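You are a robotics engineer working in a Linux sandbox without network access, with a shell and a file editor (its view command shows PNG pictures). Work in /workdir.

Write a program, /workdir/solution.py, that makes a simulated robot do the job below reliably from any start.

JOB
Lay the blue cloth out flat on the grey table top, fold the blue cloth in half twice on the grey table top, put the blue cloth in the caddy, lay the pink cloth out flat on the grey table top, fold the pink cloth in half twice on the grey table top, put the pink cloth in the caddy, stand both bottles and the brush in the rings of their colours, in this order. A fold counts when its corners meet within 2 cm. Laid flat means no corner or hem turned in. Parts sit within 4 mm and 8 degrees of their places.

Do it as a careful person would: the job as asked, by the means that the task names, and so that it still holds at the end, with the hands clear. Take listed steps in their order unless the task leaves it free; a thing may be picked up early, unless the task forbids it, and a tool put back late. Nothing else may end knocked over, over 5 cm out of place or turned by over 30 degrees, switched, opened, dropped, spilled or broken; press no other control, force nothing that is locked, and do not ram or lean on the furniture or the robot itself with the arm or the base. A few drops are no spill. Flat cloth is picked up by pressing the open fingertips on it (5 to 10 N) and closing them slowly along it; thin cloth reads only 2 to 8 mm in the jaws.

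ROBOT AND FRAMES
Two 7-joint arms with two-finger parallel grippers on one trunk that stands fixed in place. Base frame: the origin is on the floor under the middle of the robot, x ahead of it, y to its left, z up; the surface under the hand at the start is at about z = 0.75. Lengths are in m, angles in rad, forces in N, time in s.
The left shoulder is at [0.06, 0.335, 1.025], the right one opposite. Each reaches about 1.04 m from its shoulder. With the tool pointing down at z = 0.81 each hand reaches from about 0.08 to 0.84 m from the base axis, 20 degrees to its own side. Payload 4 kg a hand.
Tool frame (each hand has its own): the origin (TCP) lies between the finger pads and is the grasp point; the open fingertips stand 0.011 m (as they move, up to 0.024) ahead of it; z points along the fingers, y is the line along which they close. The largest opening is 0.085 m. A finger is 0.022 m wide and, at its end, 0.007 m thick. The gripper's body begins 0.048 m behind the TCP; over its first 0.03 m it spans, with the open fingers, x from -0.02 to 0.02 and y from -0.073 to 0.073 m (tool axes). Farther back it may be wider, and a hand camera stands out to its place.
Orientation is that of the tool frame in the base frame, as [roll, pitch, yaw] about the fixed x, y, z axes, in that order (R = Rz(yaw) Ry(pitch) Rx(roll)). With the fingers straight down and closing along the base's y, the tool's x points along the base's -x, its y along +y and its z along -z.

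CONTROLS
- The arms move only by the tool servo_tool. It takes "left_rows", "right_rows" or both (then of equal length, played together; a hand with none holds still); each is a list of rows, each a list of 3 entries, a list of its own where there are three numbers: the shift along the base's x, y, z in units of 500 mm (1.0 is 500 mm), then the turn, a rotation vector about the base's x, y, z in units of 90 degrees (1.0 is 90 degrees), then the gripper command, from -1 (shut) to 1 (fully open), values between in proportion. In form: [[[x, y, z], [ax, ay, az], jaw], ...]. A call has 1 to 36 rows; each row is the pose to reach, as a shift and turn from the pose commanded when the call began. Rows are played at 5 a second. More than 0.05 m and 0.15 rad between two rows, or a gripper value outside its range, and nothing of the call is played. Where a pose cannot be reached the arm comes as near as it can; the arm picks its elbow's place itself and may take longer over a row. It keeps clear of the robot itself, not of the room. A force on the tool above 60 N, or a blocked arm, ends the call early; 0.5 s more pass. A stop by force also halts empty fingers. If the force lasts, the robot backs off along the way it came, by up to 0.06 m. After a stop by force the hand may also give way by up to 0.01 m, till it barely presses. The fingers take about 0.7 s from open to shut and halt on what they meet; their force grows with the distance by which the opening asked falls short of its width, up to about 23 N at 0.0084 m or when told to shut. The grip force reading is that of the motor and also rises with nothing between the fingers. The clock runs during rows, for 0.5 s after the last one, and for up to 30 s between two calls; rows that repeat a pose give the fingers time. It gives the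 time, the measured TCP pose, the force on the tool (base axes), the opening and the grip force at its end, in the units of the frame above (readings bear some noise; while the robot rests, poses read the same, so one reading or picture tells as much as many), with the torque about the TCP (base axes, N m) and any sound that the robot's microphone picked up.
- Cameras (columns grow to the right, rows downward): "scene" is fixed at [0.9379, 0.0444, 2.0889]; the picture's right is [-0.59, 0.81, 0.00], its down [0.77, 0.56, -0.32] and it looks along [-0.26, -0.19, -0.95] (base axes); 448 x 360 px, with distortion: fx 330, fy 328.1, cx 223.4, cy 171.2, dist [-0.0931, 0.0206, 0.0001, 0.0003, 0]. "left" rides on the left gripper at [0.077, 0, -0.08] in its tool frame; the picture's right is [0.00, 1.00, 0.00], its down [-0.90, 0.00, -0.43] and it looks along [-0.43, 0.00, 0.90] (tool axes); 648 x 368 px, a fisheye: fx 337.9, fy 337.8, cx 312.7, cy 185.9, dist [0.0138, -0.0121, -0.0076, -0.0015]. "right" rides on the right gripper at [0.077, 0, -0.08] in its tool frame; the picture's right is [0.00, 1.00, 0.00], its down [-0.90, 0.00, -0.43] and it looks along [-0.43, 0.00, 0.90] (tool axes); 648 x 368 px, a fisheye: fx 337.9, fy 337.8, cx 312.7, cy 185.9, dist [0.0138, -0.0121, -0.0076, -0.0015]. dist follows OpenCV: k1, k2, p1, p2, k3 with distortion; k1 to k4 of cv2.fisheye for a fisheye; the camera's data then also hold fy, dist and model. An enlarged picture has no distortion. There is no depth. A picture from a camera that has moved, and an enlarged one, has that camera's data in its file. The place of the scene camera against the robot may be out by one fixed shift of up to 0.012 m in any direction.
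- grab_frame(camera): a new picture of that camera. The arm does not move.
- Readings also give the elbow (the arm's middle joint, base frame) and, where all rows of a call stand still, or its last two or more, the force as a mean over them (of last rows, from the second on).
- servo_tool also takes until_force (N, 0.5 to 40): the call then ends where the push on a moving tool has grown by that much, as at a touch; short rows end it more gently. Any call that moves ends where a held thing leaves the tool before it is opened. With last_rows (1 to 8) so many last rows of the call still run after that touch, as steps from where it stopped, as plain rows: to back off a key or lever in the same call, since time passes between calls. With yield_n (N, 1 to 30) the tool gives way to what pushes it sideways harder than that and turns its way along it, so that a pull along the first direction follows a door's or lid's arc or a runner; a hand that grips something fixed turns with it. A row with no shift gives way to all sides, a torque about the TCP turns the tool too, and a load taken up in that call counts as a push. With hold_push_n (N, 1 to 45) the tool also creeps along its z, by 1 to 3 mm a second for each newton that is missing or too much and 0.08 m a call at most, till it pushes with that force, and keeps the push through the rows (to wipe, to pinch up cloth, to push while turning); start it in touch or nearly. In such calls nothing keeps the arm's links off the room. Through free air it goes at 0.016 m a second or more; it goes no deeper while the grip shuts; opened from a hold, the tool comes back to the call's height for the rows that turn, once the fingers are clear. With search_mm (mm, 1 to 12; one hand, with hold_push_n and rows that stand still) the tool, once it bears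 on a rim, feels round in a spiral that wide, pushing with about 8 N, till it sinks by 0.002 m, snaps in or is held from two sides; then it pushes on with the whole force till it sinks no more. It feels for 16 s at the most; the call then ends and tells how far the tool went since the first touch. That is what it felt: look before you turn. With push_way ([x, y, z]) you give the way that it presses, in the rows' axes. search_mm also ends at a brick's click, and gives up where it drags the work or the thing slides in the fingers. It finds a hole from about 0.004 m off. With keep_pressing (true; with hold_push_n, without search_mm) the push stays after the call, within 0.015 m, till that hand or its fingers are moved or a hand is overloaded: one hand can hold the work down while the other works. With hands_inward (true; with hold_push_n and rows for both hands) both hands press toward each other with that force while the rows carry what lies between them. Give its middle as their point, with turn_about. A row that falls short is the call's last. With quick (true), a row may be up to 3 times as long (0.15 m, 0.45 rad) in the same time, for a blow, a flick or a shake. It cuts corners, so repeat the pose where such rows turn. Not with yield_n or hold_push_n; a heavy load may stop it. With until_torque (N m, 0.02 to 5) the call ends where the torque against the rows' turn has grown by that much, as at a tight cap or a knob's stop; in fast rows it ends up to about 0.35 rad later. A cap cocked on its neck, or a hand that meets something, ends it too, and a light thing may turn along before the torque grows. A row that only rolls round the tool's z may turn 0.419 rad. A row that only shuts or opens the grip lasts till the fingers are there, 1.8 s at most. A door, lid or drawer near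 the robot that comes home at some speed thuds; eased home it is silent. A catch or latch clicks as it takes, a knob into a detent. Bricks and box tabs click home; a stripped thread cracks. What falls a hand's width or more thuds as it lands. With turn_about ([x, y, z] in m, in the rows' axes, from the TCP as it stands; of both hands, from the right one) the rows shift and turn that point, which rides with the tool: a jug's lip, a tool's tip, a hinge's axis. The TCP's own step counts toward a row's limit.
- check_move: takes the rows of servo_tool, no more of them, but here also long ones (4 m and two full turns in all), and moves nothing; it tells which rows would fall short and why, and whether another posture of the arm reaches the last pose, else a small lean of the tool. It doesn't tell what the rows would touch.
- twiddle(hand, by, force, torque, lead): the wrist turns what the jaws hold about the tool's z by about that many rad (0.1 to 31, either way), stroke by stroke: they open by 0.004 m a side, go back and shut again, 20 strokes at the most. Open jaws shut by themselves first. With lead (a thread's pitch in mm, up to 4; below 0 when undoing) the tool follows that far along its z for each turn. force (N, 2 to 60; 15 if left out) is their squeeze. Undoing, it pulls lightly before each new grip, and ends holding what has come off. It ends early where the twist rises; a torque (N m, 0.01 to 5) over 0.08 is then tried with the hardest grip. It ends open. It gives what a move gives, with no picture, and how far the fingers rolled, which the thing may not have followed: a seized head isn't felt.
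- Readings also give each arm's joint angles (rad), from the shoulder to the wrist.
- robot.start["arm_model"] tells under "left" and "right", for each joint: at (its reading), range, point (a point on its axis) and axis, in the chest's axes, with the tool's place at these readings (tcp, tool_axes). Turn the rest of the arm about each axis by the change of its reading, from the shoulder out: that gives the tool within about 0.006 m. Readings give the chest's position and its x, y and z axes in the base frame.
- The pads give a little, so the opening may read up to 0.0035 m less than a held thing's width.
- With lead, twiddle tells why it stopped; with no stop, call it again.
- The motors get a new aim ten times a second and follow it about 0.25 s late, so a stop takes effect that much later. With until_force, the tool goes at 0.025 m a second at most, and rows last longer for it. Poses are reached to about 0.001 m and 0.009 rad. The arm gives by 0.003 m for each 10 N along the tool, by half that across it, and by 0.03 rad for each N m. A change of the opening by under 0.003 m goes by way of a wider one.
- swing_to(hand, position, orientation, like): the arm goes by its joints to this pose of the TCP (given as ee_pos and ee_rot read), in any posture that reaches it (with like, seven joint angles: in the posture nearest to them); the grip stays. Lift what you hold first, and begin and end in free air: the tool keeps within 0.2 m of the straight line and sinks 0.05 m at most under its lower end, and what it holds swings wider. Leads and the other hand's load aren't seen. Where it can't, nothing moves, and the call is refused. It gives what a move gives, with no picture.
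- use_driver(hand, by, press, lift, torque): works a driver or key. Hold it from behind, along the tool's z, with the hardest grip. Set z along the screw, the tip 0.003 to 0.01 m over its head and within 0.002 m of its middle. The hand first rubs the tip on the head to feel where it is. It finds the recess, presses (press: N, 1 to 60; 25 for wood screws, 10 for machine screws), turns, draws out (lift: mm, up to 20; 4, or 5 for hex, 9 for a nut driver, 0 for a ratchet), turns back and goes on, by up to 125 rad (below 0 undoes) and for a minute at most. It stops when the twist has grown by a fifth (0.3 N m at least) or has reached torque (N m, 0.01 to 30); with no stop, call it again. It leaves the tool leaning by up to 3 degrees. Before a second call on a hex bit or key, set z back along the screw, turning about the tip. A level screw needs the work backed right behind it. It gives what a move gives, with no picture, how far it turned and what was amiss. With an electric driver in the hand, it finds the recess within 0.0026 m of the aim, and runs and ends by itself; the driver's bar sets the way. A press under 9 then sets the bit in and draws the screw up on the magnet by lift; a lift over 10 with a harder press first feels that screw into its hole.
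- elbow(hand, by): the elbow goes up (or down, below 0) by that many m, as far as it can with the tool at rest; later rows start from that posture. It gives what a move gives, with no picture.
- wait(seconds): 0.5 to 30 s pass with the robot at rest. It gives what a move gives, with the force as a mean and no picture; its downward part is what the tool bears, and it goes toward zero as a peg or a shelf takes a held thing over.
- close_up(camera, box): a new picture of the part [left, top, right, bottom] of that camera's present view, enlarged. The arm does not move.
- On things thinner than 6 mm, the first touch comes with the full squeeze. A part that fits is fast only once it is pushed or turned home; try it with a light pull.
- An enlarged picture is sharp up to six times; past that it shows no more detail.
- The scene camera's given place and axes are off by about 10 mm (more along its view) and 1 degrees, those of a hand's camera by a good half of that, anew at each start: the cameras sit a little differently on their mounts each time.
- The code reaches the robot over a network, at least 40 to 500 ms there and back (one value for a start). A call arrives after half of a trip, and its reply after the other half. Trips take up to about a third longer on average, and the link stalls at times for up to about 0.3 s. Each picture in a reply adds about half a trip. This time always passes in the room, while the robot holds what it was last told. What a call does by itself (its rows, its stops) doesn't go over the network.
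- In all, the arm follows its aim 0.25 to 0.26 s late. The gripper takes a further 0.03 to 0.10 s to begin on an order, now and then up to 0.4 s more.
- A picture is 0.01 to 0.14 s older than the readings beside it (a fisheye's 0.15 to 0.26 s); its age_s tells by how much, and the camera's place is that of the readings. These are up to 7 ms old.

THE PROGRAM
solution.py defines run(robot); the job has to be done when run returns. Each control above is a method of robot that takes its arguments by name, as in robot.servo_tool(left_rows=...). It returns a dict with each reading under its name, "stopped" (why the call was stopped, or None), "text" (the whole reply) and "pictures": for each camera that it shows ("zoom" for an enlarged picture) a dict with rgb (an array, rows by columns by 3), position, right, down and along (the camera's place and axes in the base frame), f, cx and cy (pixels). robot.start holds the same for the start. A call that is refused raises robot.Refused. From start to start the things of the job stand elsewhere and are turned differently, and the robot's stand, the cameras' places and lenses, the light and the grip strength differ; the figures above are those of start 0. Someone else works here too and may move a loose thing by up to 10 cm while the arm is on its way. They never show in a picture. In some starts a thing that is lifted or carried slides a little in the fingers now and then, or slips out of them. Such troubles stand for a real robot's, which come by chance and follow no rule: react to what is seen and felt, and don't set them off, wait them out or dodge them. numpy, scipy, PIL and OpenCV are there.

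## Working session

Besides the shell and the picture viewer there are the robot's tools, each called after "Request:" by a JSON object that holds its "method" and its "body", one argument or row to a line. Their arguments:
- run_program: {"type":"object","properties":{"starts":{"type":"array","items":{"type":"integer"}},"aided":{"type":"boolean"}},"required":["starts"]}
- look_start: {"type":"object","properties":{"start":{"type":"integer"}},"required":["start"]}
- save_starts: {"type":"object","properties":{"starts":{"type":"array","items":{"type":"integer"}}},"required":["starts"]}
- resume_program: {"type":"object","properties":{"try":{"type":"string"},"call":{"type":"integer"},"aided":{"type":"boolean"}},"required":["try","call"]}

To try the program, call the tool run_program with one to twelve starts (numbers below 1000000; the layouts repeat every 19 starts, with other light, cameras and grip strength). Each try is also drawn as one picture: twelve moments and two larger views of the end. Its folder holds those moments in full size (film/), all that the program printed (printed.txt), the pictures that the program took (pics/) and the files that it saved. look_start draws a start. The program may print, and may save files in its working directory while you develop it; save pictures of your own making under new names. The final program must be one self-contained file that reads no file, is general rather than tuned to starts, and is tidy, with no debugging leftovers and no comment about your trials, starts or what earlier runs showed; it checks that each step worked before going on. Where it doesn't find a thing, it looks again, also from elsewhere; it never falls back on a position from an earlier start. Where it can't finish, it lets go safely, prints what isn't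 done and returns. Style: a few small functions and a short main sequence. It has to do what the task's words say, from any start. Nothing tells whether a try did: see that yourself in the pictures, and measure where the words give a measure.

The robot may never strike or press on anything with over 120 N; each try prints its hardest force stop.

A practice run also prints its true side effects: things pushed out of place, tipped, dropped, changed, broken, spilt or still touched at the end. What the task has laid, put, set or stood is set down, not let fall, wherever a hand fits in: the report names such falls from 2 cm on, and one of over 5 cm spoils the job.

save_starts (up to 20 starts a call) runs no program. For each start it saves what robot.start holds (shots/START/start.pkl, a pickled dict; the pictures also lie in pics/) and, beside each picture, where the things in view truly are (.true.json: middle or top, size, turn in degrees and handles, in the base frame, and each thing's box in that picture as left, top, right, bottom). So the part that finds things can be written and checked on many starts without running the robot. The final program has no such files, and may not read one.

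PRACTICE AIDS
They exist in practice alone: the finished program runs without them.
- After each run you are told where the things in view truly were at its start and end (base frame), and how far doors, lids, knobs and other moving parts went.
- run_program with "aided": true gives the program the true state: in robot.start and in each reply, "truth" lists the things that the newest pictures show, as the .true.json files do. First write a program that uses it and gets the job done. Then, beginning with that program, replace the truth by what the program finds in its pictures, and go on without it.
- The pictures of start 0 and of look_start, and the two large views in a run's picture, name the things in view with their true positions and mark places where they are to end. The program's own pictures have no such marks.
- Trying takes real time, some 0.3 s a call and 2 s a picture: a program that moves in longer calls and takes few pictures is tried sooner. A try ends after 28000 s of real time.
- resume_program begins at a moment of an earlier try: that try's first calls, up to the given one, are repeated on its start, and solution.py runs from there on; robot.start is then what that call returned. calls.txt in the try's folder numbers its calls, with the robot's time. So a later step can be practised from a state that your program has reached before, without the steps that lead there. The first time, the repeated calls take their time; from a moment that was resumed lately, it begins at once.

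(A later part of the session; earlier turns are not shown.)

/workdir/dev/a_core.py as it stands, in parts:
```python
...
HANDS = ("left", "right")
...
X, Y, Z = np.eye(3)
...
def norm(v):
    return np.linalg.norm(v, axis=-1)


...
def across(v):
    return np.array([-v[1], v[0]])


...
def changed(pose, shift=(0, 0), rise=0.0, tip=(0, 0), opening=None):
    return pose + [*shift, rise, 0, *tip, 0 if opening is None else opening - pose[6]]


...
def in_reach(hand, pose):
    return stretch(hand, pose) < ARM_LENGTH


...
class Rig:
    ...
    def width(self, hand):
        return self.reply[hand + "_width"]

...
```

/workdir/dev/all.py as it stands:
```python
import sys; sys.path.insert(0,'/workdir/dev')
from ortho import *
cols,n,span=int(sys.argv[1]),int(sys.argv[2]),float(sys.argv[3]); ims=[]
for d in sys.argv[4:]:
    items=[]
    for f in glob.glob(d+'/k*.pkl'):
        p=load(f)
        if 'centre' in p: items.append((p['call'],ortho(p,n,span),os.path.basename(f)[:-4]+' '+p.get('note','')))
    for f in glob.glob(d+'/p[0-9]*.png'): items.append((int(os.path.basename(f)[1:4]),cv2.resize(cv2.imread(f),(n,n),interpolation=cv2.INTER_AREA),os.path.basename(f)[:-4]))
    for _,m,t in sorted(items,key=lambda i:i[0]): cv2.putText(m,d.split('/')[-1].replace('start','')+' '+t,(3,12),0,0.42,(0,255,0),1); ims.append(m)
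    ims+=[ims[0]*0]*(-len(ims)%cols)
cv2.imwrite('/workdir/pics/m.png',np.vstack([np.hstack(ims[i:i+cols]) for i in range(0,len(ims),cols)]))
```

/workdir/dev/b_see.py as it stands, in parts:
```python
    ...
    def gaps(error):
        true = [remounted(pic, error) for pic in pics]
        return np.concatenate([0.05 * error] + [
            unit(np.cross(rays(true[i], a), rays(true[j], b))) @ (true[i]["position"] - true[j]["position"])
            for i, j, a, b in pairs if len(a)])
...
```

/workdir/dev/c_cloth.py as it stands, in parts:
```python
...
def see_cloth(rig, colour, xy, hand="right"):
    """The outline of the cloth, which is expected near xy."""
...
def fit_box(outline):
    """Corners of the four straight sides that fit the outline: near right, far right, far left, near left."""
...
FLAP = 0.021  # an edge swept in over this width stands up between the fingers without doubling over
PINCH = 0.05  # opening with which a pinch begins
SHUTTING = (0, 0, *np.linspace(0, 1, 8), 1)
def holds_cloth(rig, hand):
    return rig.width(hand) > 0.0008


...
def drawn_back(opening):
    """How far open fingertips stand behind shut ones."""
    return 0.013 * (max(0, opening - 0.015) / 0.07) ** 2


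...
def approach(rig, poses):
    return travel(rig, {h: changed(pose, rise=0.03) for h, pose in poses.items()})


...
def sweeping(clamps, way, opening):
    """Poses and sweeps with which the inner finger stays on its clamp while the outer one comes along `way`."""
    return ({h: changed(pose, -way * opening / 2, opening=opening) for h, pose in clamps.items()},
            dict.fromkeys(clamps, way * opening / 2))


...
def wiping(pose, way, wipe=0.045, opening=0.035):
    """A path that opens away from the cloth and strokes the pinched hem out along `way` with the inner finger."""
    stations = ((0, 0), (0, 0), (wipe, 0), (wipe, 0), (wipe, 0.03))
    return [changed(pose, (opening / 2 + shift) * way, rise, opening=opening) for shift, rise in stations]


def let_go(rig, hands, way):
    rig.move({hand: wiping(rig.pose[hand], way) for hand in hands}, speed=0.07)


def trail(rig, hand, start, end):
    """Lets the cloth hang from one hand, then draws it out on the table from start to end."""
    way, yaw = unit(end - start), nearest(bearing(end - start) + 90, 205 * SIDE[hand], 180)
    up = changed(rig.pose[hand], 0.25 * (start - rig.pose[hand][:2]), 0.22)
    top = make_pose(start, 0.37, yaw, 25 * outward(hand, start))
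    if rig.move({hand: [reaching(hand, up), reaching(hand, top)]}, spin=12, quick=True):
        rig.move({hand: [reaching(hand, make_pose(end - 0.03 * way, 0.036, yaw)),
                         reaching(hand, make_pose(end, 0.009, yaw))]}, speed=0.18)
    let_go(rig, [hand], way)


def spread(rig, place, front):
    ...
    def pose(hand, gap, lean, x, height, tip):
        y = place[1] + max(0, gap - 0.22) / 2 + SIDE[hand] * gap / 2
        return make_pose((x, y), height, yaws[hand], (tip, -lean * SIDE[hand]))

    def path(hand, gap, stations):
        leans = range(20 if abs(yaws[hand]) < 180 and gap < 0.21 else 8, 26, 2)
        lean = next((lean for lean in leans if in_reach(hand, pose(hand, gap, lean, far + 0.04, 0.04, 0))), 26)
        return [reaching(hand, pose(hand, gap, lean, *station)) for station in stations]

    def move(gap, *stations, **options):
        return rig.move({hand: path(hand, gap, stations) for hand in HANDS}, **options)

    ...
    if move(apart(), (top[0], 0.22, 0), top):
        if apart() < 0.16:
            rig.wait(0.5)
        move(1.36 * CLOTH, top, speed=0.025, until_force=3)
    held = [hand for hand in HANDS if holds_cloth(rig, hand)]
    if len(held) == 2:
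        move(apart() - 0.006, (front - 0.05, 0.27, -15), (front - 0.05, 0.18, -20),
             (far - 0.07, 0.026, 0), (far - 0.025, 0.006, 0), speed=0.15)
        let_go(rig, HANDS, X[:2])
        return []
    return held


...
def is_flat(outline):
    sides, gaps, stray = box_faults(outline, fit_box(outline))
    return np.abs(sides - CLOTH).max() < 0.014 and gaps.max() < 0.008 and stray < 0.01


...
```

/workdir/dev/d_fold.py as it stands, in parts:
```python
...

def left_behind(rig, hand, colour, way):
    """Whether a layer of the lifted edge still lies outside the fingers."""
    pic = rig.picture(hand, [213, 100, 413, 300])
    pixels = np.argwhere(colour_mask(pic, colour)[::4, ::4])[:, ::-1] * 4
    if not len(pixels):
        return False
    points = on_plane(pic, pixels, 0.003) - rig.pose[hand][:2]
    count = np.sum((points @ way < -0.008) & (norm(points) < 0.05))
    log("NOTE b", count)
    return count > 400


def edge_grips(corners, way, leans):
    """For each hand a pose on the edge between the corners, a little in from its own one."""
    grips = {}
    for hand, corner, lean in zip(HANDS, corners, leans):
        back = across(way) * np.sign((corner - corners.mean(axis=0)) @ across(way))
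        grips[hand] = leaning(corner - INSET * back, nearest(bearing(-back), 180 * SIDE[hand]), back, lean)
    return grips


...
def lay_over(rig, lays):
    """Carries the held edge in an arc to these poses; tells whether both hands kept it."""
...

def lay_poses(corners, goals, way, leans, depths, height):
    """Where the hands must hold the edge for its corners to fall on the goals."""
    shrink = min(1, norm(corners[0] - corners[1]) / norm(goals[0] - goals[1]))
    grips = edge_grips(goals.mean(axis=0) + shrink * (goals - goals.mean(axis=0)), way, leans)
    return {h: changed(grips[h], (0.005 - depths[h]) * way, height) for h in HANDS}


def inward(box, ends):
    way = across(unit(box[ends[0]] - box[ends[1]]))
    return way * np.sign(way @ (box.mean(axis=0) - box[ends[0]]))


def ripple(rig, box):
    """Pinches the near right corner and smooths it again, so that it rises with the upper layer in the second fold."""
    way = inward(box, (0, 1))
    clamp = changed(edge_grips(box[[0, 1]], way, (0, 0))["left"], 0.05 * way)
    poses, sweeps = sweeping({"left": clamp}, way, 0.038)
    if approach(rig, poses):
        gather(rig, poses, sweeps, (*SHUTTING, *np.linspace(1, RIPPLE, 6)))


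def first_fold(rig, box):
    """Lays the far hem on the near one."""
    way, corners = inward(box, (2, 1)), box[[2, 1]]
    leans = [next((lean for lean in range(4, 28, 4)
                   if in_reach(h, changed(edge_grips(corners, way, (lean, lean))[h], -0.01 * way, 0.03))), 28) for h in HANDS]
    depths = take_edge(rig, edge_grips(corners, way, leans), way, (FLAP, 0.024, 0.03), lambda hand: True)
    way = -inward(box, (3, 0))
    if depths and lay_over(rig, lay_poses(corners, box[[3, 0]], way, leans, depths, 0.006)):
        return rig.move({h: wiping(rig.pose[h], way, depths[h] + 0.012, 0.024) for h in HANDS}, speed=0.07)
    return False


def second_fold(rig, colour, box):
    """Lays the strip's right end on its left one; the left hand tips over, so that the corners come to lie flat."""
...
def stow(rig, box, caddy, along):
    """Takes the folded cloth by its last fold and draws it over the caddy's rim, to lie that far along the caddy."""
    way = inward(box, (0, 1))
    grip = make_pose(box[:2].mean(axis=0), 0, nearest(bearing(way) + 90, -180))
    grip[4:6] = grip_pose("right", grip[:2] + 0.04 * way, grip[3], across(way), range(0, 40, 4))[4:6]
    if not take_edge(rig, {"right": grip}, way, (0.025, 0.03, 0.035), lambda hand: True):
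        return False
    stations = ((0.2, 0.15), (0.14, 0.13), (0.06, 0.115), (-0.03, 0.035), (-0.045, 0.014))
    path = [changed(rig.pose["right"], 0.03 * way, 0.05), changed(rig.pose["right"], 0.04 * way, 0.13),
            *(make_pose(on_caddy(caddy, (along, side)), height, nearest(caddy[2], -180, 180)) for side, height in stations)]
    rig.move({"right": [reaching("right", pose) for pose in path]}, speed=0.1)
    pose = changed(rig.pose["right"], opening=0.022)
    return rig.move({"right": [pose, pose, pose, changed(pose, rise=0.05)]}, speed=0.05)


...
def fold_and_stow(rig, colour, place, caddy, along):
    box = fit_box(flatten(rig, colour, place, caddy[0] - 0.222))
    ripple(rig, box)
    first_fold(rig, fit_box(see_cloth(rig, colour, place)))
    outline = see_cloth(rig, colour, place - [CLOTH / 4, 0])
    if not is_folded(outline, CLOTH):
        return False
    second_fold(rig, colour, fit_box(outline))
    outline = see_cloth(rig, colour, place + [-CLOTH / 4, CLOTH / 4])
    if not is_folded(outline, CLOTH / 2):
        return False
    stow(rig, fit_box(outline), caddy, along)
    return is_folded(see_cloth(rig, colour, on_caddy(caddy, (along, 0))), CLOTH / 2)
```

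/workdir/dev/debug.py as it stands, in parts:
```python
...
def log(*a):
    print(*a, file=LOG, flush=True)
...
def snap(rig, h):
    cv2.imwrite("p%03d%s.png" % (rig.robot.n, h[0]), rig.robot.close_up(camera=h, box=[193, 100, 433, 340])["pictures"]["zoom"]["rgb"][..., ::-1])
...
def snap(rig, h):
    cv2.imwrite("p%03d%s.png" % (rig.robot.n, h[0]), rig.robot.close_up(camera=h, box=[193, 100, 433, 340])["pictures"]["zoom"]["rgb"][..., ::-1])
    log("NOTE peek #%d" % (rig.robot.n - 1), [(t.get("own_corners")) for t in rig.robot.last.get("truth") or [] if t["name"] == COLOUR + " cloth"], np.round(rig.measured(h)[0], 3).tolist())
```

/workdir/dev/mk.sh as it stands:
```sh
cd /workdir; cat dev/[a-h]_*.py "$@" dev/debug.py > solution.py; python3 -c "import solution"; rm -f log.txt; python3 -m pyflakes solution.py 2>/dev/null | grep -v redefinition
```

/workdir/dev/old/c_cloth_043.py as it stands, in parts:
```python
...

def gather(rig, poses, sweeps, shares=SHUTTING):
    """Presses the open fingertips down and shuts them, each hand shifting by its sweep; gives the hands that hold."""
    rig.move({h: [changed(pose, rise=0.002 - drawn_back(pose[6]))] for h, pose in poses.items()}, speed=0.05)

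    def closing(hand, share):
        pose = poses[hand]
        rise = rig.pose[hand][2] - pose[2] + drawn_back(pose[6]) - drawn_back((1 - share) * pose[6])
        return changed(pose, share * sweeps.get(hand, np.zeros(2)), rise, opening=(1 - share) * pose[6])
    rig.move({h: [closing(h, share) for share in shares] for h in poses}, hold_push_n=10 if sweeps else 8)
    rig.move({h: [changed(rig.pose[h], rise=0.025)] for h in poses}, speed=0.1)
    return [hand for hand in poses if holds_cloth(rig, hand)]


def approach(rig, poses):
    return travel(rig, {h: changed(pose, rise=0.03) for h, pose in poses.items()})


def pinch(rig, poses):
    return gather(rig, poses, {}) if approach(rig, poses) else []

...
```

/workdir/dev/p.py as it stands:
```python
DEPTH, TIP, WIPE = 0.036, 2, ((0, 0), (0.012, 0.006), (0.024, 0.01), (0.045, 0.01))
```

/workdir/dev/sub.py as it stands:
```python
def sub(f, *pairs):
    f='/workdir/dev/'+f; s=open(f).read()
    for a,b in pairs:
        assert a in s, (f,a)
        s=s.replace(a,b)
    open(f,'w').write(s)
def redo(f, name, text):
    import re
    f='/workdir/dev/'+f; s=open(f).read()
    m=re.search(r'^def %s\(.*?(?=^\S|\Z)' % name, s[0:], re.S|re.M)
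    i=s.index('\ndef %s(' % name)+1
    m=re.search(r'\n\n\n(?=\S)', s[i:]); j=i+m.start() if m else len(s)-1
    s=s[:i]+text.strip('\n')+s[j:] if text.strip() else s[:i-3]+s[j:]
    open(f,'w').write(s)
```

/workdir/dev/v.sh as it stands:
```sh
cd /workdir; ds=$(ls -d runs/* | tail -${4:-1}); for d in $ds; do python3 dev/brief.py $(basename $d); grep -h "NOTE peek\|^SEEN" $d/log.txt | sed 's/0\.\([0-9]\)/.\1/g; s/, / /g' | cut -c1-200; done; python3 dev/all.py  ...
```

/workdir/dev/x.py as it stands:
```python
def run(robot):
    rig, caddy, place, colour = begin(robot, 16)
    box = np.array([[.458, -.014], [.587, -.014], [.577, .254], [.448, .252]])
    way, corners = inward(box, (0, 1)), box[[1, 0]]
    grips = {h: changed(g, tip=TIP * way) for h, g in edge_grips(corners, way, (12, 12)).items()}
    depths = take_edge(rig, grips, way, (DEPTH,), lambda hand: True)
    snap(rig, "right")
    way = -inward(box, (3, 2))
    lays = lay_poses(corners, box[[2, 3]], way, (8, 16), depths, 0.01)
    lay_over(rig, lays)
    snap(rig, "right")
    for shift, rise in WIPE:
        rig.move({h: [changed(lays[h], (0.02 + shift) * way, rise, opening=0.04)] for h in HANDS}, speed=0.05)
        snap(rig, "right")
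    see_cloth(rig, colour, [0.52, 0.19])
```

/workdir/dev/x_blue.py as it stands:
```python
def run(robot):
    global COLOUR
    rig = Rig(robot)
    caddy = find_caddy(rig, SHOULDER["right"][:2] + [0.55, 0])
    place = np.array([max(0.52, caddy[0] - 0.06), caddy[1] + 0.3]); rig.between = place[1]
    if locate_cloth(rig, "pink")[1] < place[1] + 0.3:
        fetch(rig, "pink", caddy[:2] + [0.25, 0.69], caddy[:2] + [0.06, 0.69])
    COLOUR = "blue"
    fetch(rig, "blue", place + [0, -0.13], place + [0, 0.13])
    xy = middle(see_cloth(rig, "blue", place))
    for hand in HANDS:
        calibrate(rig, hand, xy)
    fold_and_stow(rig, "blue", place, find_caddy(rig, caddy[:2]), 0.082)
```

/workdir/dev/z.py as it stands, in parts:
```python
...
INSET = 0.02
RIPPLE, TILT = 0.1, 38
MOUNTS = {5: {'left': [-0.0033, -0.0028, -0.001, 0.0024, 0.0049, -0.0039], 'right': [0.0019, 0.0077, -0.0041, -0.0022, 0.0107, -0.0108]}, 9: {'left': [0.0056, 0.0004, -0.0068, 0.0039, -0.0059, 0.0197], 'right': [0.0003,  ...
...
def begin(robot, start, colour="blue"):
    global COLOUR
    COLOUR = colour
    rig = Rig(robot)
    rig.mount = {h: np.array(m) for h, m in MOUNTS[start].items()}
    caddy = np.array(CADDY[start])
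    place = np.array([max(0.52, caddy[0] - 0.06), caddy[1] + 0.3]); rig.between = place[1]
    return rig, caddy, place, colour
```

View /workdir/pics/m.png

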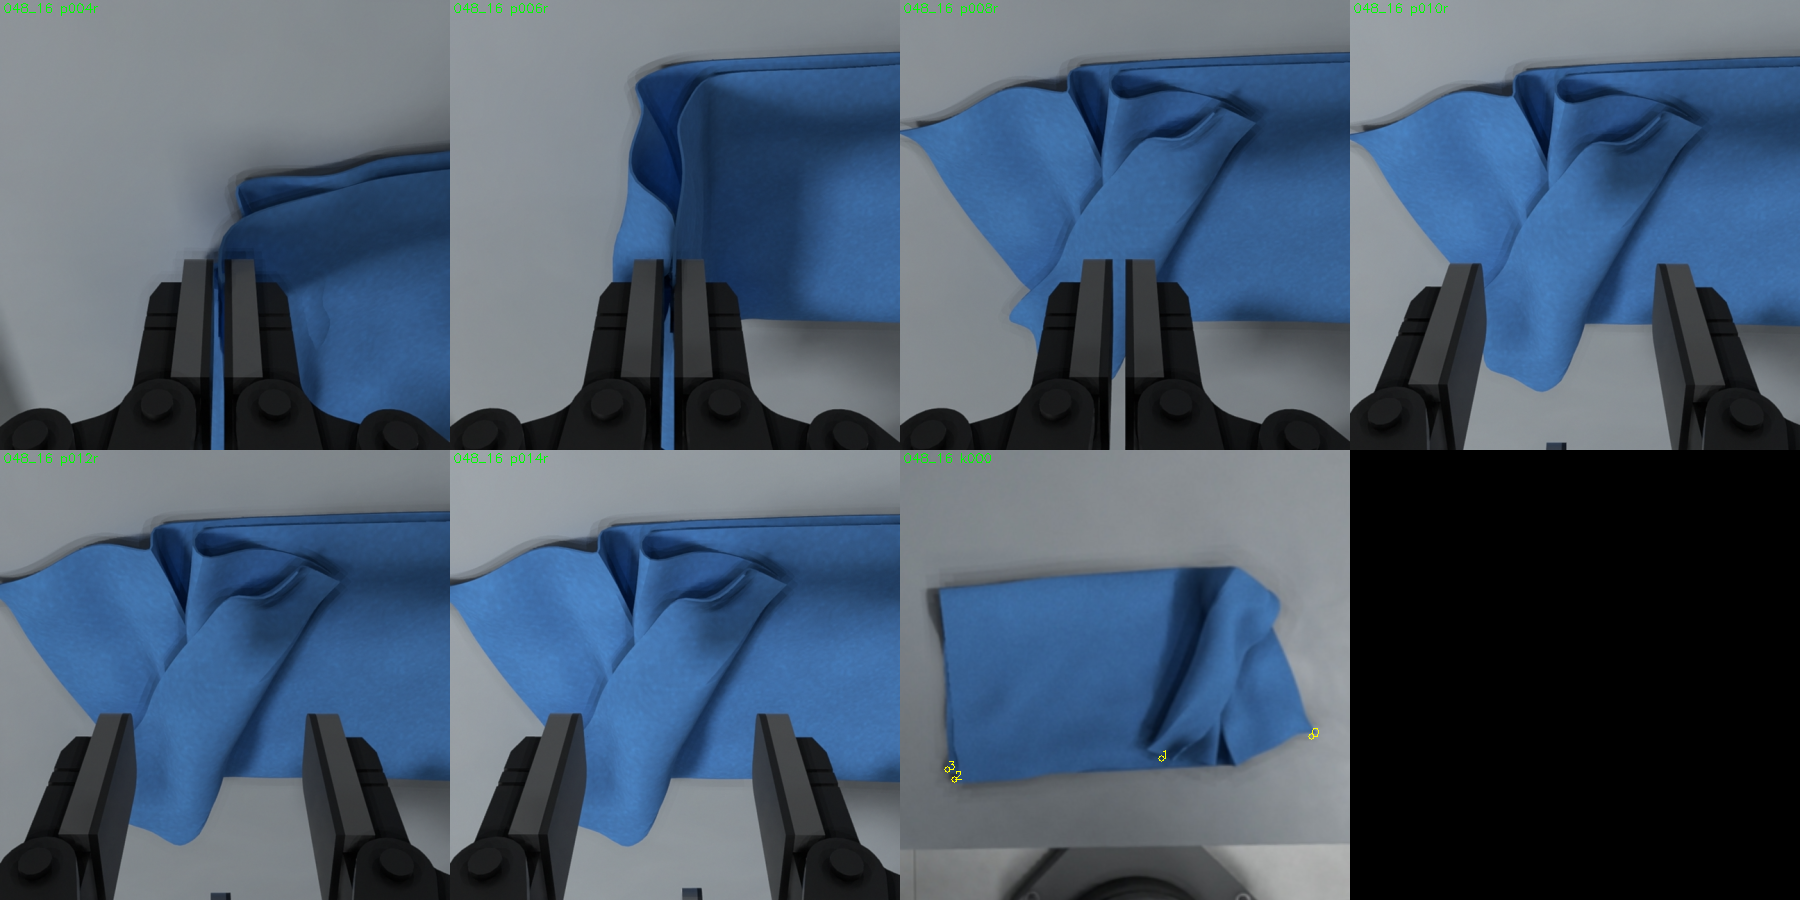

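```bash
cd /workdir; head -24 runs/048_start16/log.txt | grep -v NOTE | cut -c1-420; grep -n "lay_over\|second_fold" runs/031_start2/log.txt | cut -c1-200; grep -n "fold2\|def fold\|def lay" -A14 dev/old/y2.py | head -60
```

```text
   #1 t=213 w4 travel left 0.567 -0.002 0.782 180 -12 2 0.048 miss 1 w 0.0475 F [-0.7, -0.2, 0.3] q 0.6 1.1 0.3 0.8 -0.3 1.4 -0.4 elb 0.11  
   #1 t=213 w4 travel right 0.478 -0.002 0.782 -360 12 2 0.048 miss 2 w 0.0484 F [0.2, -0.5, 0.9] q 1.5 1.6 1.9 1.8 -1.6 1.7 -2.8 elb 0.09  
   #2 t=215 w6 gather left 0.567 -0.002 0.751 180 -12 2 0.048 miss 1 w 0.0475 F [0.3, -0.4, -0.1] q 0.6 1.1 0.3 0.8 -0.3 1.4 -0.4 elb 0.11  
   #2 t=215 w6 gather right 0.478 -0.002 0.751 -360 12 2 0.048 miss 2 w 0.0484 F [1.3, -0.8, 0.7] q 1.5 1.6 1.8 1.8 -1.7 1.7 -2.8 elb 0.09  
   #3 t=217 w15 gather left 0.567 0.022 0.754 180 -12 2 0.000 miss 3 w 0.0017 F [0.3, -2.7, 9.2] q 0.6 1.1 0.3 0.9 -0.3 1.3 -0.4 elb 0.12  
   #3 t=217 w15 gather right 0.478 0.022 0.754 -360 12 2 0.000 miss 2 w 0.0041 F [0.3, -2.3, 9.3] q 1.5 1.6 1.8 1.7 -1.7 1.6 -2.9 elb 0.09  
   #4 t=218 w18 gather left 0.567 0.022 0.779 180 -12 2 0.000 miss 8 w 0.0017 F [-0.4, -0.2, -0.5] q 0.6 1.1 0.3 0.9 -0.3 1.4 -0.4 elb 0.13  
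   #4 t=218 w18 gather right 0.478 0.022 0.779 -360 12 2 0.000 miss 5 w 0.0027 F [0.3, 0.7, -0.8] q 1.5 1.6 1.9 1.7 -1.6 1.7 -2.9 elb 0.09  
gather (, {left: [0.567, -0.002, 0.7523, 180.0, -12.0, 2.0, 0.048], right: [0.478, -0.002, 0.7523, -360.0, 12.0, 2.0, 0.048]}, {left: [0.0, 0.024], right: [0.0, 0.024]}) -> (left, right)
WIDTHS [0.0017, 0.0027]
   #6 t=220 w26 lay_over left 0.557 0.223 0.762 181 -8 -0 0.000 miss 157 w 0.0017 F [-0.1, -0.4, 0.0] q 0.5 0.9 0.3 1.1 -0.3 1.4 -0.3 elb 0.16 NOTOK 
   #6 t=220 w26 lay_over right 0.468 0.221 0.763 -359 16 0 0.000 miss 160 w 0.0027 F [-0.8, 0.0, 0.6] q 1.5 1.5 1.9 1.6 -1.5 1.6 -3.1 elb 0.09 NOTOK 
     TEXT right hand out of reach, approached as far as the arm can: row 5 (row 5: joint 7 at its end (1 is at the shoulder); short by 0.004 m and 0.0 rad) | left joints allow a turn about the tool's z of: [3.84, -0.873] | right joints allow a turn about the tool's z of: [0.0, -6.109]
   #8 t=222 w30 run left 0.557 0.243 0.762 181 -8 -0 0.040 miss 167 w 0.0013 F [-0.2, 0.4, -0.1] q 0.5 0.9 0.3 1.1 -0.3 1.3 -0.3 elb 0.16 NOTOK 
   #8 t=222 w30 run right 0.468 0.241 0.763 -359 16 0 0.040 miss 177 w 0.0025 F [0.5, 0.5, 0.5] q 1.5 1.5 1.9 1.6 -1.6 1.7 -3.1 elb 0.09 NOTOK 
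     TEXT right hand out of reach, approached as far as the arm can: row 1 (row 1: joint 7 at its end (1 is at the shoulder); short by 0.009 m and 0.0 rad) | left joints allow a turn about the tool's z of: [3.84, -0.873] | right joints allow a turn about the tool's z of: [0.0, -6.109]
   #10 t=223 w32 run left 0.557 0.255 0.768 181 -8 -0 0.040 miss 167 w 0.0403 F [-0.2, -0.8, -0.5] q 0.5 0.9 0.3 1.1 -0.3 1.3 -0.3 elb 0.17 NOTOK 
   #10 t=223 w32 run right 0.468 0.253 0.769 -359 16 0 0.040 miss 186 w 0.04 F [-0.4, -0.3, -0.2] q 1.5 1.5 1.9 1.6 -1.6 1.7 -3.1 elb 0.09 NOTOK 
     TEXT right hand out of reach, approached as far as the arm can: row 1 (row 1: joint 7 at its end (1 is at the shoulder); short by 0.008 m and 0.0 rad) | left joints allow a turn about the tool's z of: [4.014, -0.873] | right joints allow a turn about the tool's z of: [0.0, -6.109]
   #12 t=224 w34 run left 0.557 0.267 0.772 181 -8 -0 0.040 miss 169 w 0.0403 F [0.3, 0.2, 0.8] q 0.5 0.9 0.3 1.1 -0.3 1.3 -0.2 elb 0.17 NOTOK 
11:def fold2(rig, colour, box, ends):
12-    takes, lays, way = min([fold_plan(box[ends][::order], box[3-np.array(ends)][::order], (0,20)[::order]) for order in (1,-1)], key=plan_stretch)
13-    far = max(HANDS, key=lambda h: takes[h][0])
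14-    take_edge(rig, takes, dict.fromkeys(HANDS, way), force=10)
15-    peek(rig); left_behind(rig, far, colour, way); snap(rig, far)
16-    arc = ((0.2, 0.055), (0.5, 0.075), (0.8, 0.045), (1, 0.012), (1, 0))
17-    rig.move({h: [changed(takes[h], share * (lays[h] - takes[h])[:2], height + 0.011) for share, height in arc] for h in HANDS}, speed=0.12)
18-    snap(rig, far)
19-    let_go(rig, HANDS, way, FLAP + 0.012, 0.024)
20-    return see_cloth(rig, colour, box.mean(axis=0) + 0.065 * way)
21-def stow2(rig, colour, box, centre, d=0.026):
22-    tip = unit(box[1] - box[3]); end = heading(-45)
23-    p = changed(grip_pose("right", box[1] - d * tip, nearest(bearing(-tip), -225), -tip, range(0, 30, 4)), opening=0.082)
24-    pinch(rig, {"right": p}, force=10); snap(rig, "right"); peek(rig)
25-    yaw = -225; g = 0.092 - d
```

```bash
cd /workdir; sed -i 's/nearest(bearing(-back), 180 \* SIDE\[hand\]), back, lean)/nearest(bearing(-back), 140 * SIDE[hand]), back, lean)/' dev/d_fold.py; sh dev/mk.sh dev/z.py dev/x.py dev/p.py
```

```text
(no output)
```

Request:
{"method": "resume_program", "body": {
  "try": "043_start16",
  "call": 105,
  "aided": true
}}

```text
start 16: the program ran to its end; ended at 231 s after 18 calls; force stops 0; side effects: none; picture: runs/049_start16/film.png
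truly, at the start (base frame, m): blue cloth middle [0.509, 0.434, 0.771], its own corners [[0.515, 0.445, 0.751], [0.514, 0.364, 0.754], [0.488, 0.458, 0.79], [0.587, 0.515, 0.751]], 27% lying open; grey table top top [0.8, 0.1, 0.75], turned 90.0 degrees; caddy top [0.622, -0.165, 0.754], turned -90.0 degrees; pink cloth middle [0.743, 0.467, 0.765], its own corners [[0.669, 0.495, 0.751], [0.732, 0.446, 0.751], [0.868, 0.435, 0.751], [0.806, 0.519, 0.753]], 26% lying open; spray bottle middle [0.497, -0.365, 0.81], turned -149.0 degrees; polish bottle middle [0.756, -0.383, 0.795], turned 154.0 degrees; dusting brush middle [0.596, -0.387, 0.798], turned 62.0 degrees; panel caddy middle [0.622, -0.188, 0.77], turned -90.0 degrees
truly, at the end (base frame, m): blue cloth middle [0.515, 0.191, 0.755], its own corners [[0.505, 0.159, 0.755], [0.453, 0.26, 0.751], [0.447, 0.247, 0.754], [0.452, 0.247, 0.753]], 27% lying open; grey table top top [0.8, 0.1, 0.75], turned 90.0 degrees; caddy top [0.622, -0.165, 0.754], turned -90.0 degrees; pink cloth middle [0.743, 0.467, 0.765], its own corners [[0.669, 0.495, 0.751], [0.732, 0.446, 0.751], [0.868, 0.435, 0.751], [0.806, 0.519, 0.753]], 26% lying open; spray bottle middle [0.497, -0.365, 0.81], turned -149.0 degrees; polish bottle middle [0.756, -0.383, 0.795], turned 154.0 degrees; dusting brush middle [0.596, -0.387, 0.798], turned 62.0 degrees
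```

```bash
cd /workdir; sh dev/v.sh 4 450 0.3 1
```

```text
049_start16 w1.9,1.9 
  blue t=230 #18:27
NOTE peek #4 [[[.467 .023 .763] [.464 .021 .781] [.449 .242 .76] [.456 .247 .759]]] [.479 .022 .773]
NOTE peek #6 [[[.502 .139 .763] [.455 .221 .771] [.446 .244 .76] [.454 .245 .758]]] [.47 .222 .764]
NOTE peek #8 [[[.504 .143 .761] [.454 .227 .768] [.447 .247 .755] [.452 .247 .754]]] [.469 .241 .763]
NOTE peek #10 [[[.505 .157 .755] [.453 .237 .77] [.447 .247 .755] [.452 .247 .754]]] [.469 .253 .768]
NOTE peek #12 [[[.505 .159 .755] [.453 .26 .751] [.447 .247 .754] [.452 .247 .753]]] [.469 .266 .772]
NOTE peek #14 [[[.505 .159 .755] [.453 .26 .751] [.447 .247 .754] [.452 .247 .753]]] [.467 .287 .773]
SEEN k000 #18 t=230 blue cover .27 [[134 137 131 142] [3 2 8 8] 7] [[.505 .159 .755] [.453 .26 .751] [.447 .247 .754] [.452 .247 .753]] .27 .778
```

View /workdir/pics/m.png

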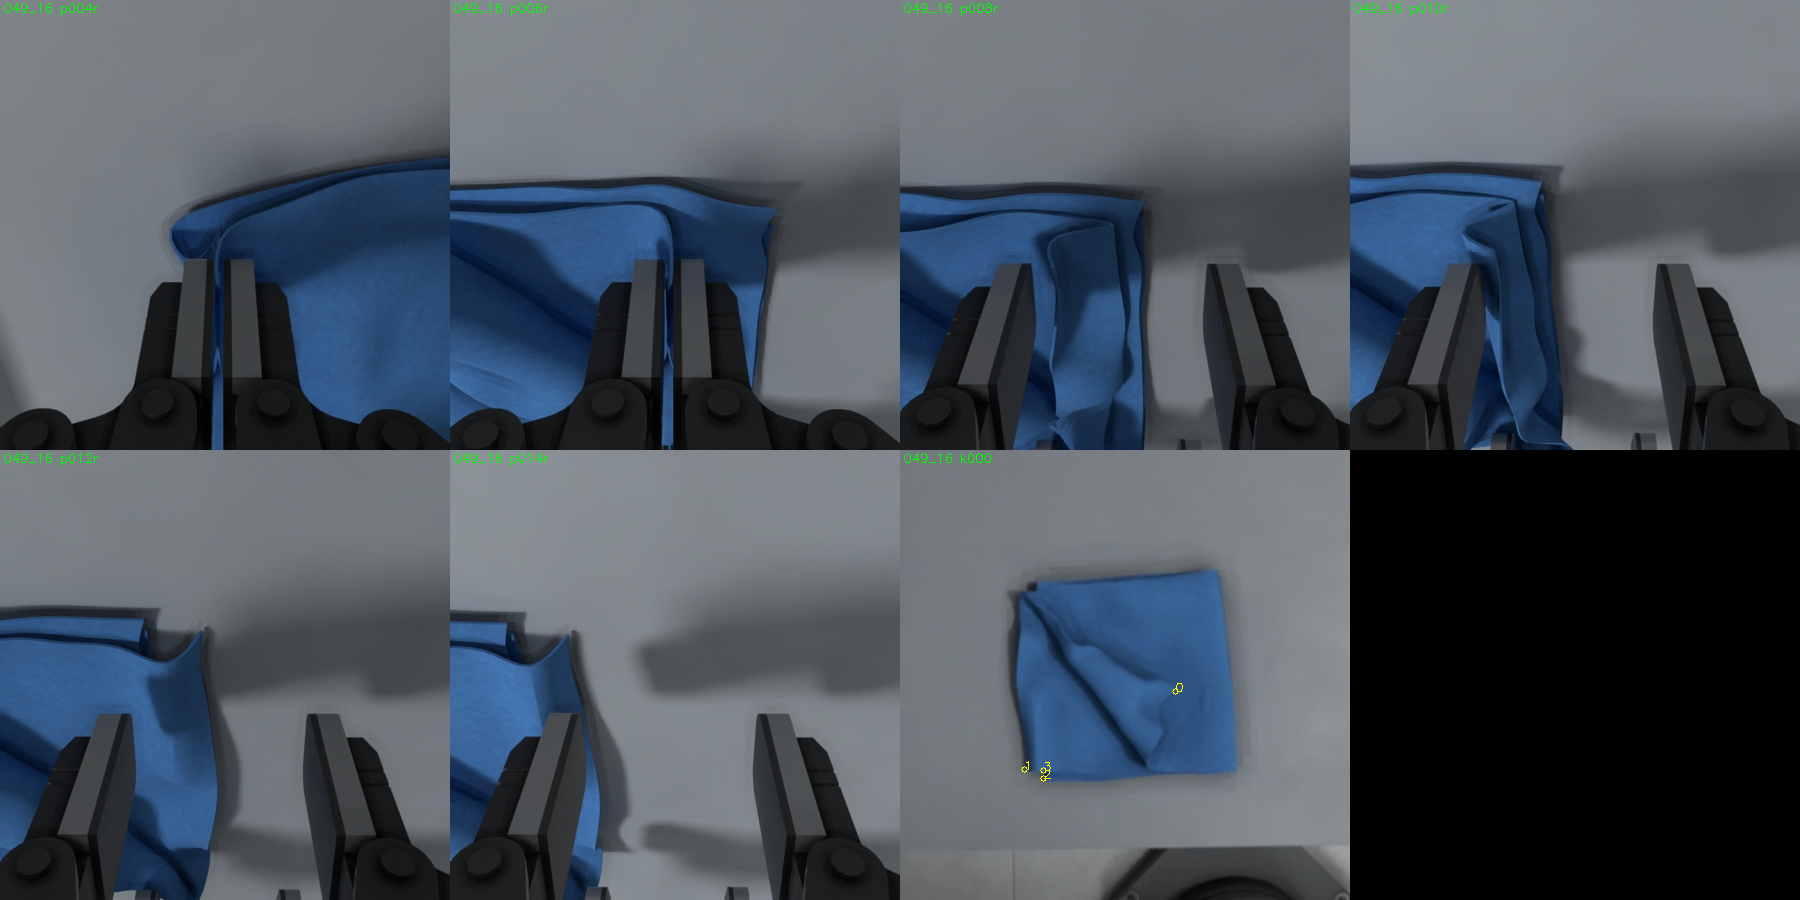

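```bash
cd /workdir; head -14 runs/049_start16/log.txt | grep -v NOTE | cut -c1-220; cat dev/p.py; python3 - <<'E'
import cv2,numpy as np
a=[cv2.imread(f'/workdir/runs/{n}_start16/p004r.png') for n in ('048','049')]
print(a[0].shape)
h=a[0].shape[0]
cv2.imwrite('/workdir/pics/m.png',np.hstack([cv2.resize(cv2.convertScaleAbs(m[int(.3*h):int(.8*h),int(.25*h):int(.75*h)],alpha=1.6),(600,600)) for m in a]))
E
```

```text
   #1 t=211 w2 travel left 0.567 -0.002 0.782 180 -12 2 0.048 miss 3 w 0.0483 F [-0.7, -0.2, 0.3] q 0.6 1.1 0.3 0.8 -0.3 1.5 -0.4 elb 0.11  
   #1 t=211 w2 travel right 0.478 -0.002 0.782 0 12 2 0.048 miss 5 w 0.048 F [0.2, -0.5, 0.9] q 0.6 0.7 -0.2 1.7 0.5 0.6 2.0 elb -0.18  
   #2 t=212 w4 gather left 0.567 -0.002 0.751 180 -12 2 0.048 miss 1 w 0.0483 F [-0.4, 0.2, 0.0] q 0.6 1.1 0.3 0.8 -0.4 1.4 -0.4 elb 0.10  
   #2 t=212 w4 gather right 0.478 -0.002 0.751 0 12 2 0.048 miss 2 w 0.048 F [1.2, 0.3, 1.4] q 0.7 0.8 -0.1 1.8 0.5 0.5 2.0 elb -0.16  
   #3 t=215 w14 gather left 0.567 0.022 0.754 180 -12 2 0.000 miss 3 w 0.0027 F [-0.6, -2.3, 8.0] q 0.6 1.1 0.3 0.9 -0.3 1.3 -0.3 elb 0.12  
   #3 t=215 w14 gather right 0.478 0.022 0.754 0 12 2 0.000 miss 3 w 0.0019 F [0.7, -2.3, 10.9] q 0.7 0.8 -0.1 1.7 0.5 0.5 2.0 elb -0.15  
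   #4 t=216 w18 gather left 0.567 0.022 0.779 180 -12 2 0.000 miss 7 w 0.0019 F [0.3, -0.2, 1.2] q 0.6 1.1 0.3 0.9 -0.3 1.4 -0.3 elb 0.12  
   #4 t=216 w18 gather right 0.478 0.022 0.779 0 12 2 0.000 miss 6 w 0.0019 F [0.2, 0.3, 0.5] q 0.7 0.7 -0.2 1.7 0.4 0.6 2.0 elb -0.16  
gather (, {left: [0.567, -0.002, 0.7523, 180.0, -12.0, 2.0, 0.048], right: [0.478, -0.002, 0.7523, 0.0, 12.0, 2.0, 0.048]}, {left: [0.0, 0.024], right: [0.0, 0.024]}) -> (left, right)
WIDTHS [0.0019, 0.0019]
   #6 t=220 w32 lay_over left 0.557 0.223 0.762 181 -8 -0 0.000 miss 2 w 0.0019 F [-1.8, -1.4, 3.0] q 0.4 0.9 0.3 1.4 -0.3 1.0 0.0 elb 0.22  
   #6 t=220 w32 lay_over right 0.468 0.221 0.763 1 16 0 0.000 miss 2 w 0.0019 F [0.2, 0.9, 1.1] q 1.0 1.0 -0.1 1.1 0.4 0.9 1.9 elb -0.03  
DEPTH, TIP, WIPE = 0.036, 2, ((0, 0), (0.012, 0.006), (0.024, 0.01), (0.045, 0.01))
(648, 648, 3)
```

View /workdir/pics/m.png

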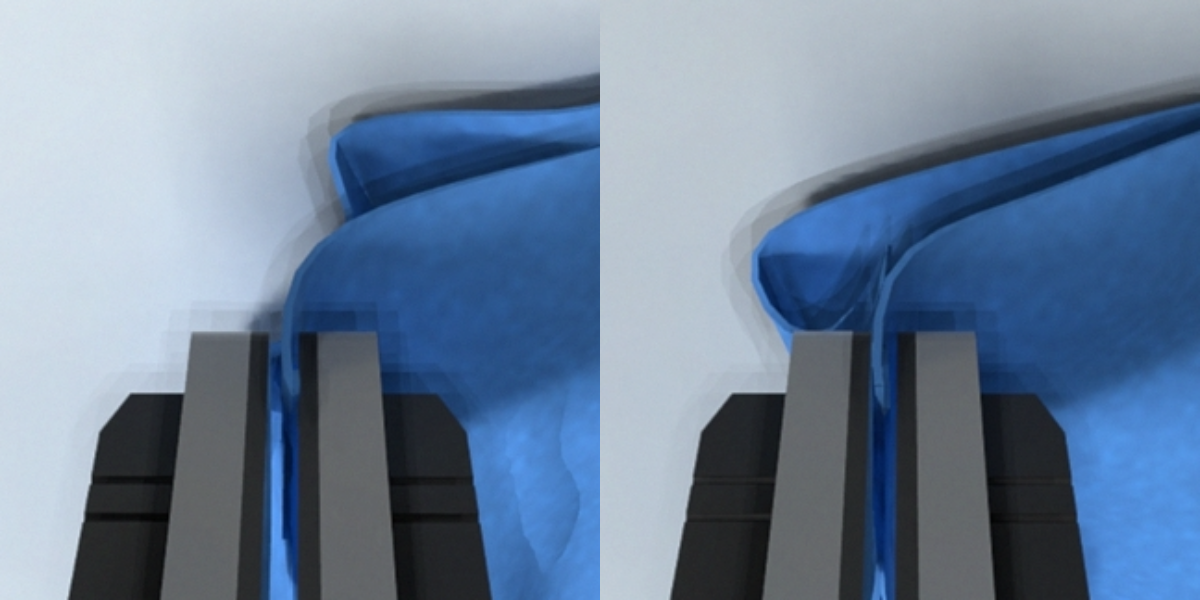

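```bash
cd /workdir; python3 - <<'E'
import sys; sys.path.insert(0,'dev')
from sub import *
redo('c_cloth.py','wiping','''
def let_go(rig, hands, way, depth):
    """Opens away from the cloth, unrolls the pinched hem along `way` with a rising finger, and pats it down."""
    stations = ((0, 0), (0, 0), (0.35, 0.17 * depth), (0.7, 0.3 * depth), (0.9, 0.3 * depth), (0.85, -0.003), (0.85, 0.03))
    rig.move({h: [changed(rig.pose[h], (0.55 + share) * depth * way, rise, opening=1.1 * depth) for share, rise in stations]
              for h in hands}, speed=0.06)
''')
s=open('dev/c_cloth.py').read()
s=s.replace('''def let_go(rig, hands, way):
    rig.move({hand: wiping(rig.pose[hand], way) for hand in hands}, speed=0.07)


''','')
open('dev/c_cloth.py','w').write(s)
sub('c_cloth.py',('let_go(rig, [hand], way)','let_go(rig, [hand], way, HEM)'),('let_go(rig, HANDS, X[:2])','let_go(rig, HANDS, X[:2], HEM)'),
 ('PINCH = 0.05 ','HEM = 0.036  # width of the edge that a pinch takes\nPINCH = 0.05 '),
 ('< 0.014 and gaps.max() < 0.008 and stray < 0.01','< 0.014 and gaps.max() < 0.0095 and stray < 0.011'))
redo('c_cloth.py','gather','''
def gather(rig, poses, sweeps, shares=SHUTTING):
    """Presses the open fingertips down and shuts them, each hand shifting by its sweep; gives the hands that hold."""
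    def press(hands, first, shares):
        def closing(hand, share):
            opening, before = (1 - np.array([share, first])) * poses[hand][6]
            rise = rig.pose[hand][2] - poses[hand][2] + drawn_back(before) - drawn_back(opening)
            return changed(poses[hand], share * sweeps.get(hand, np.zeros(2)), rise, opening=opening)
        rig.move({h: [closing(h, share) for share in shares] for h in hands}, hold_push_n=9)

    rig.move({h: [changed(pose, rise=0.002 - drawn_back(pose[6]))] for h, pose in poses.items()}, speed=0.05)
    press(poses, 0, shares)
    propped = [hand for hand in poses if rig.width(hand) > 0.0045 and shares[-1] == 1]
    if propped:
        log("NOTE propped", [rig.width(h) for h in propped])
        press(propped, 1, (0.6, 0.6, 0.8, 1, 1))
    rig.move({h: [changed(rig.pose[h], rise=0.025)] for h in poses}, speed=0.1)
    return [hand for hand in poses if holds_cloth(rig, hand)]
''')
redo('d_fold.py','ripple','''
def ripple(rig, box):
    """Leaves a small arch in the right hem, so that its near corner rises with the upper layer in the second fold."""
    way = inward(box, (3, 0))
    clamp = changed(edge_grips(box[[3, 0]], way, (0, 0))["right"], 0.042 * way - 0.01 * across(way))
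    poses, sweeps = sweeping({"right": clamp}, way, 0.036)
    if approach(rig, poses):
        gather(rig, poses, sweeps, (*SHUTTING, *np.linspace(1, RIPPLE, 6)))
''')
redo('d_fold.py','take_edge','''
def take_edge(rig, grips, way, depth):
    """Sweeps that much of an edge into the fingers, or a little more where it must; tells whether they hold it."""
    for extra in (0, 0.004, 0.01):
        clamps = {h: changed(grip, (depth + extra) * way) for h, grip in grips.items()}
        poses, sweeps = sweeping(clamps, way, depth + extra + 0.012)
        if not extra and not approach(rig, poses):
            break
        held = gather(rig, poses, sweeps)
        grips = {h: grip for h, grip in grips.items() if h not in held}
        if not grips:
            return True
    return False
''')
redo('d_fold.py','lay_poses','''
def lay_poses(corners, goals, way, leans, height):
    """Where the hands must hold the edge for its corners to fall on the goals."""
    shrink = min(1, norm(corners[0] - corners[1]) / norm(goals[0] - goals[1]))
    grips = edge_grips(goals.mean(axis=0) + shrink * (goals - goals.mean(axis=0)), way, leans)
    return {h: changed(grips[h], -FLAP * way, height) for h in HANDS}
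''')
redo('d_fold.py','first_fold','''
def fold(rig, box, ends, goals, least_lean, height):
    """Takes the box's corners `ends`, with the left and the right hand, and lays them on the corners `goals`."""
    def leans(sides, way):
        return [next((lean for lean in range(least_lean, 28, 4) if in_reach(
            h, changed(edge_grips(box[sides], way, (lean, lean))[h], -0.01 * way, 0.03))), least_lean) for h in HANDS]
    way, back = inward(box, ends), inward(box, goals)
    if not take_edge(rig, edge_grips(box[ends], way, leans(ends, way)), way, FLAP):
        return False
    snap(rig, "right")
    kept = lay_over(rig, lay_poses(box[ends], box[goals], -back, leans(goals, back), height))
    let_go(rig, HANDS, -back, FLAP)
    snap(rig, "right")
    return kept
''')
redo('d_fold.py','second_fold','')
sub('d_fold.py',('(0.025, 0.03, 0.035), lambda hand: True):\n        return False','0.027):\n        return False\n    snap(rig, "right")'),
 ('first_fold(rig, fit_box(see_cloth(rig, colour, place)))','fold(rig, fit_box(see_cloth(rig, colour, place)), [2, 1], [3, 0], 4, 0.007)'),
 ('second_fold(rig, colour, fit_box(outline))','fold(rig, fit_box(outline), [1, 0], [2, 3], 12, 0.01)'))
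s=open('dev/d_fold.py').read()
i=s.index('def left_behind'); j=s.index('def edge_grips')
open('dev/d_fold.py','w').write(s[:i]+s[j:])
E
sed -i 's/RIPPLE, TILT = 0.1, 38/RIPPLE = 0.2/' dev/z.py; sed -i 's/caddy\[1\] + 0.3\])/max(-0.03, caddy[1] + 0.3)])/' dev/x_blue.py;  sh dev/mk.sh dev/z.py dev/x_blue.py
```

```text
(no output)
```

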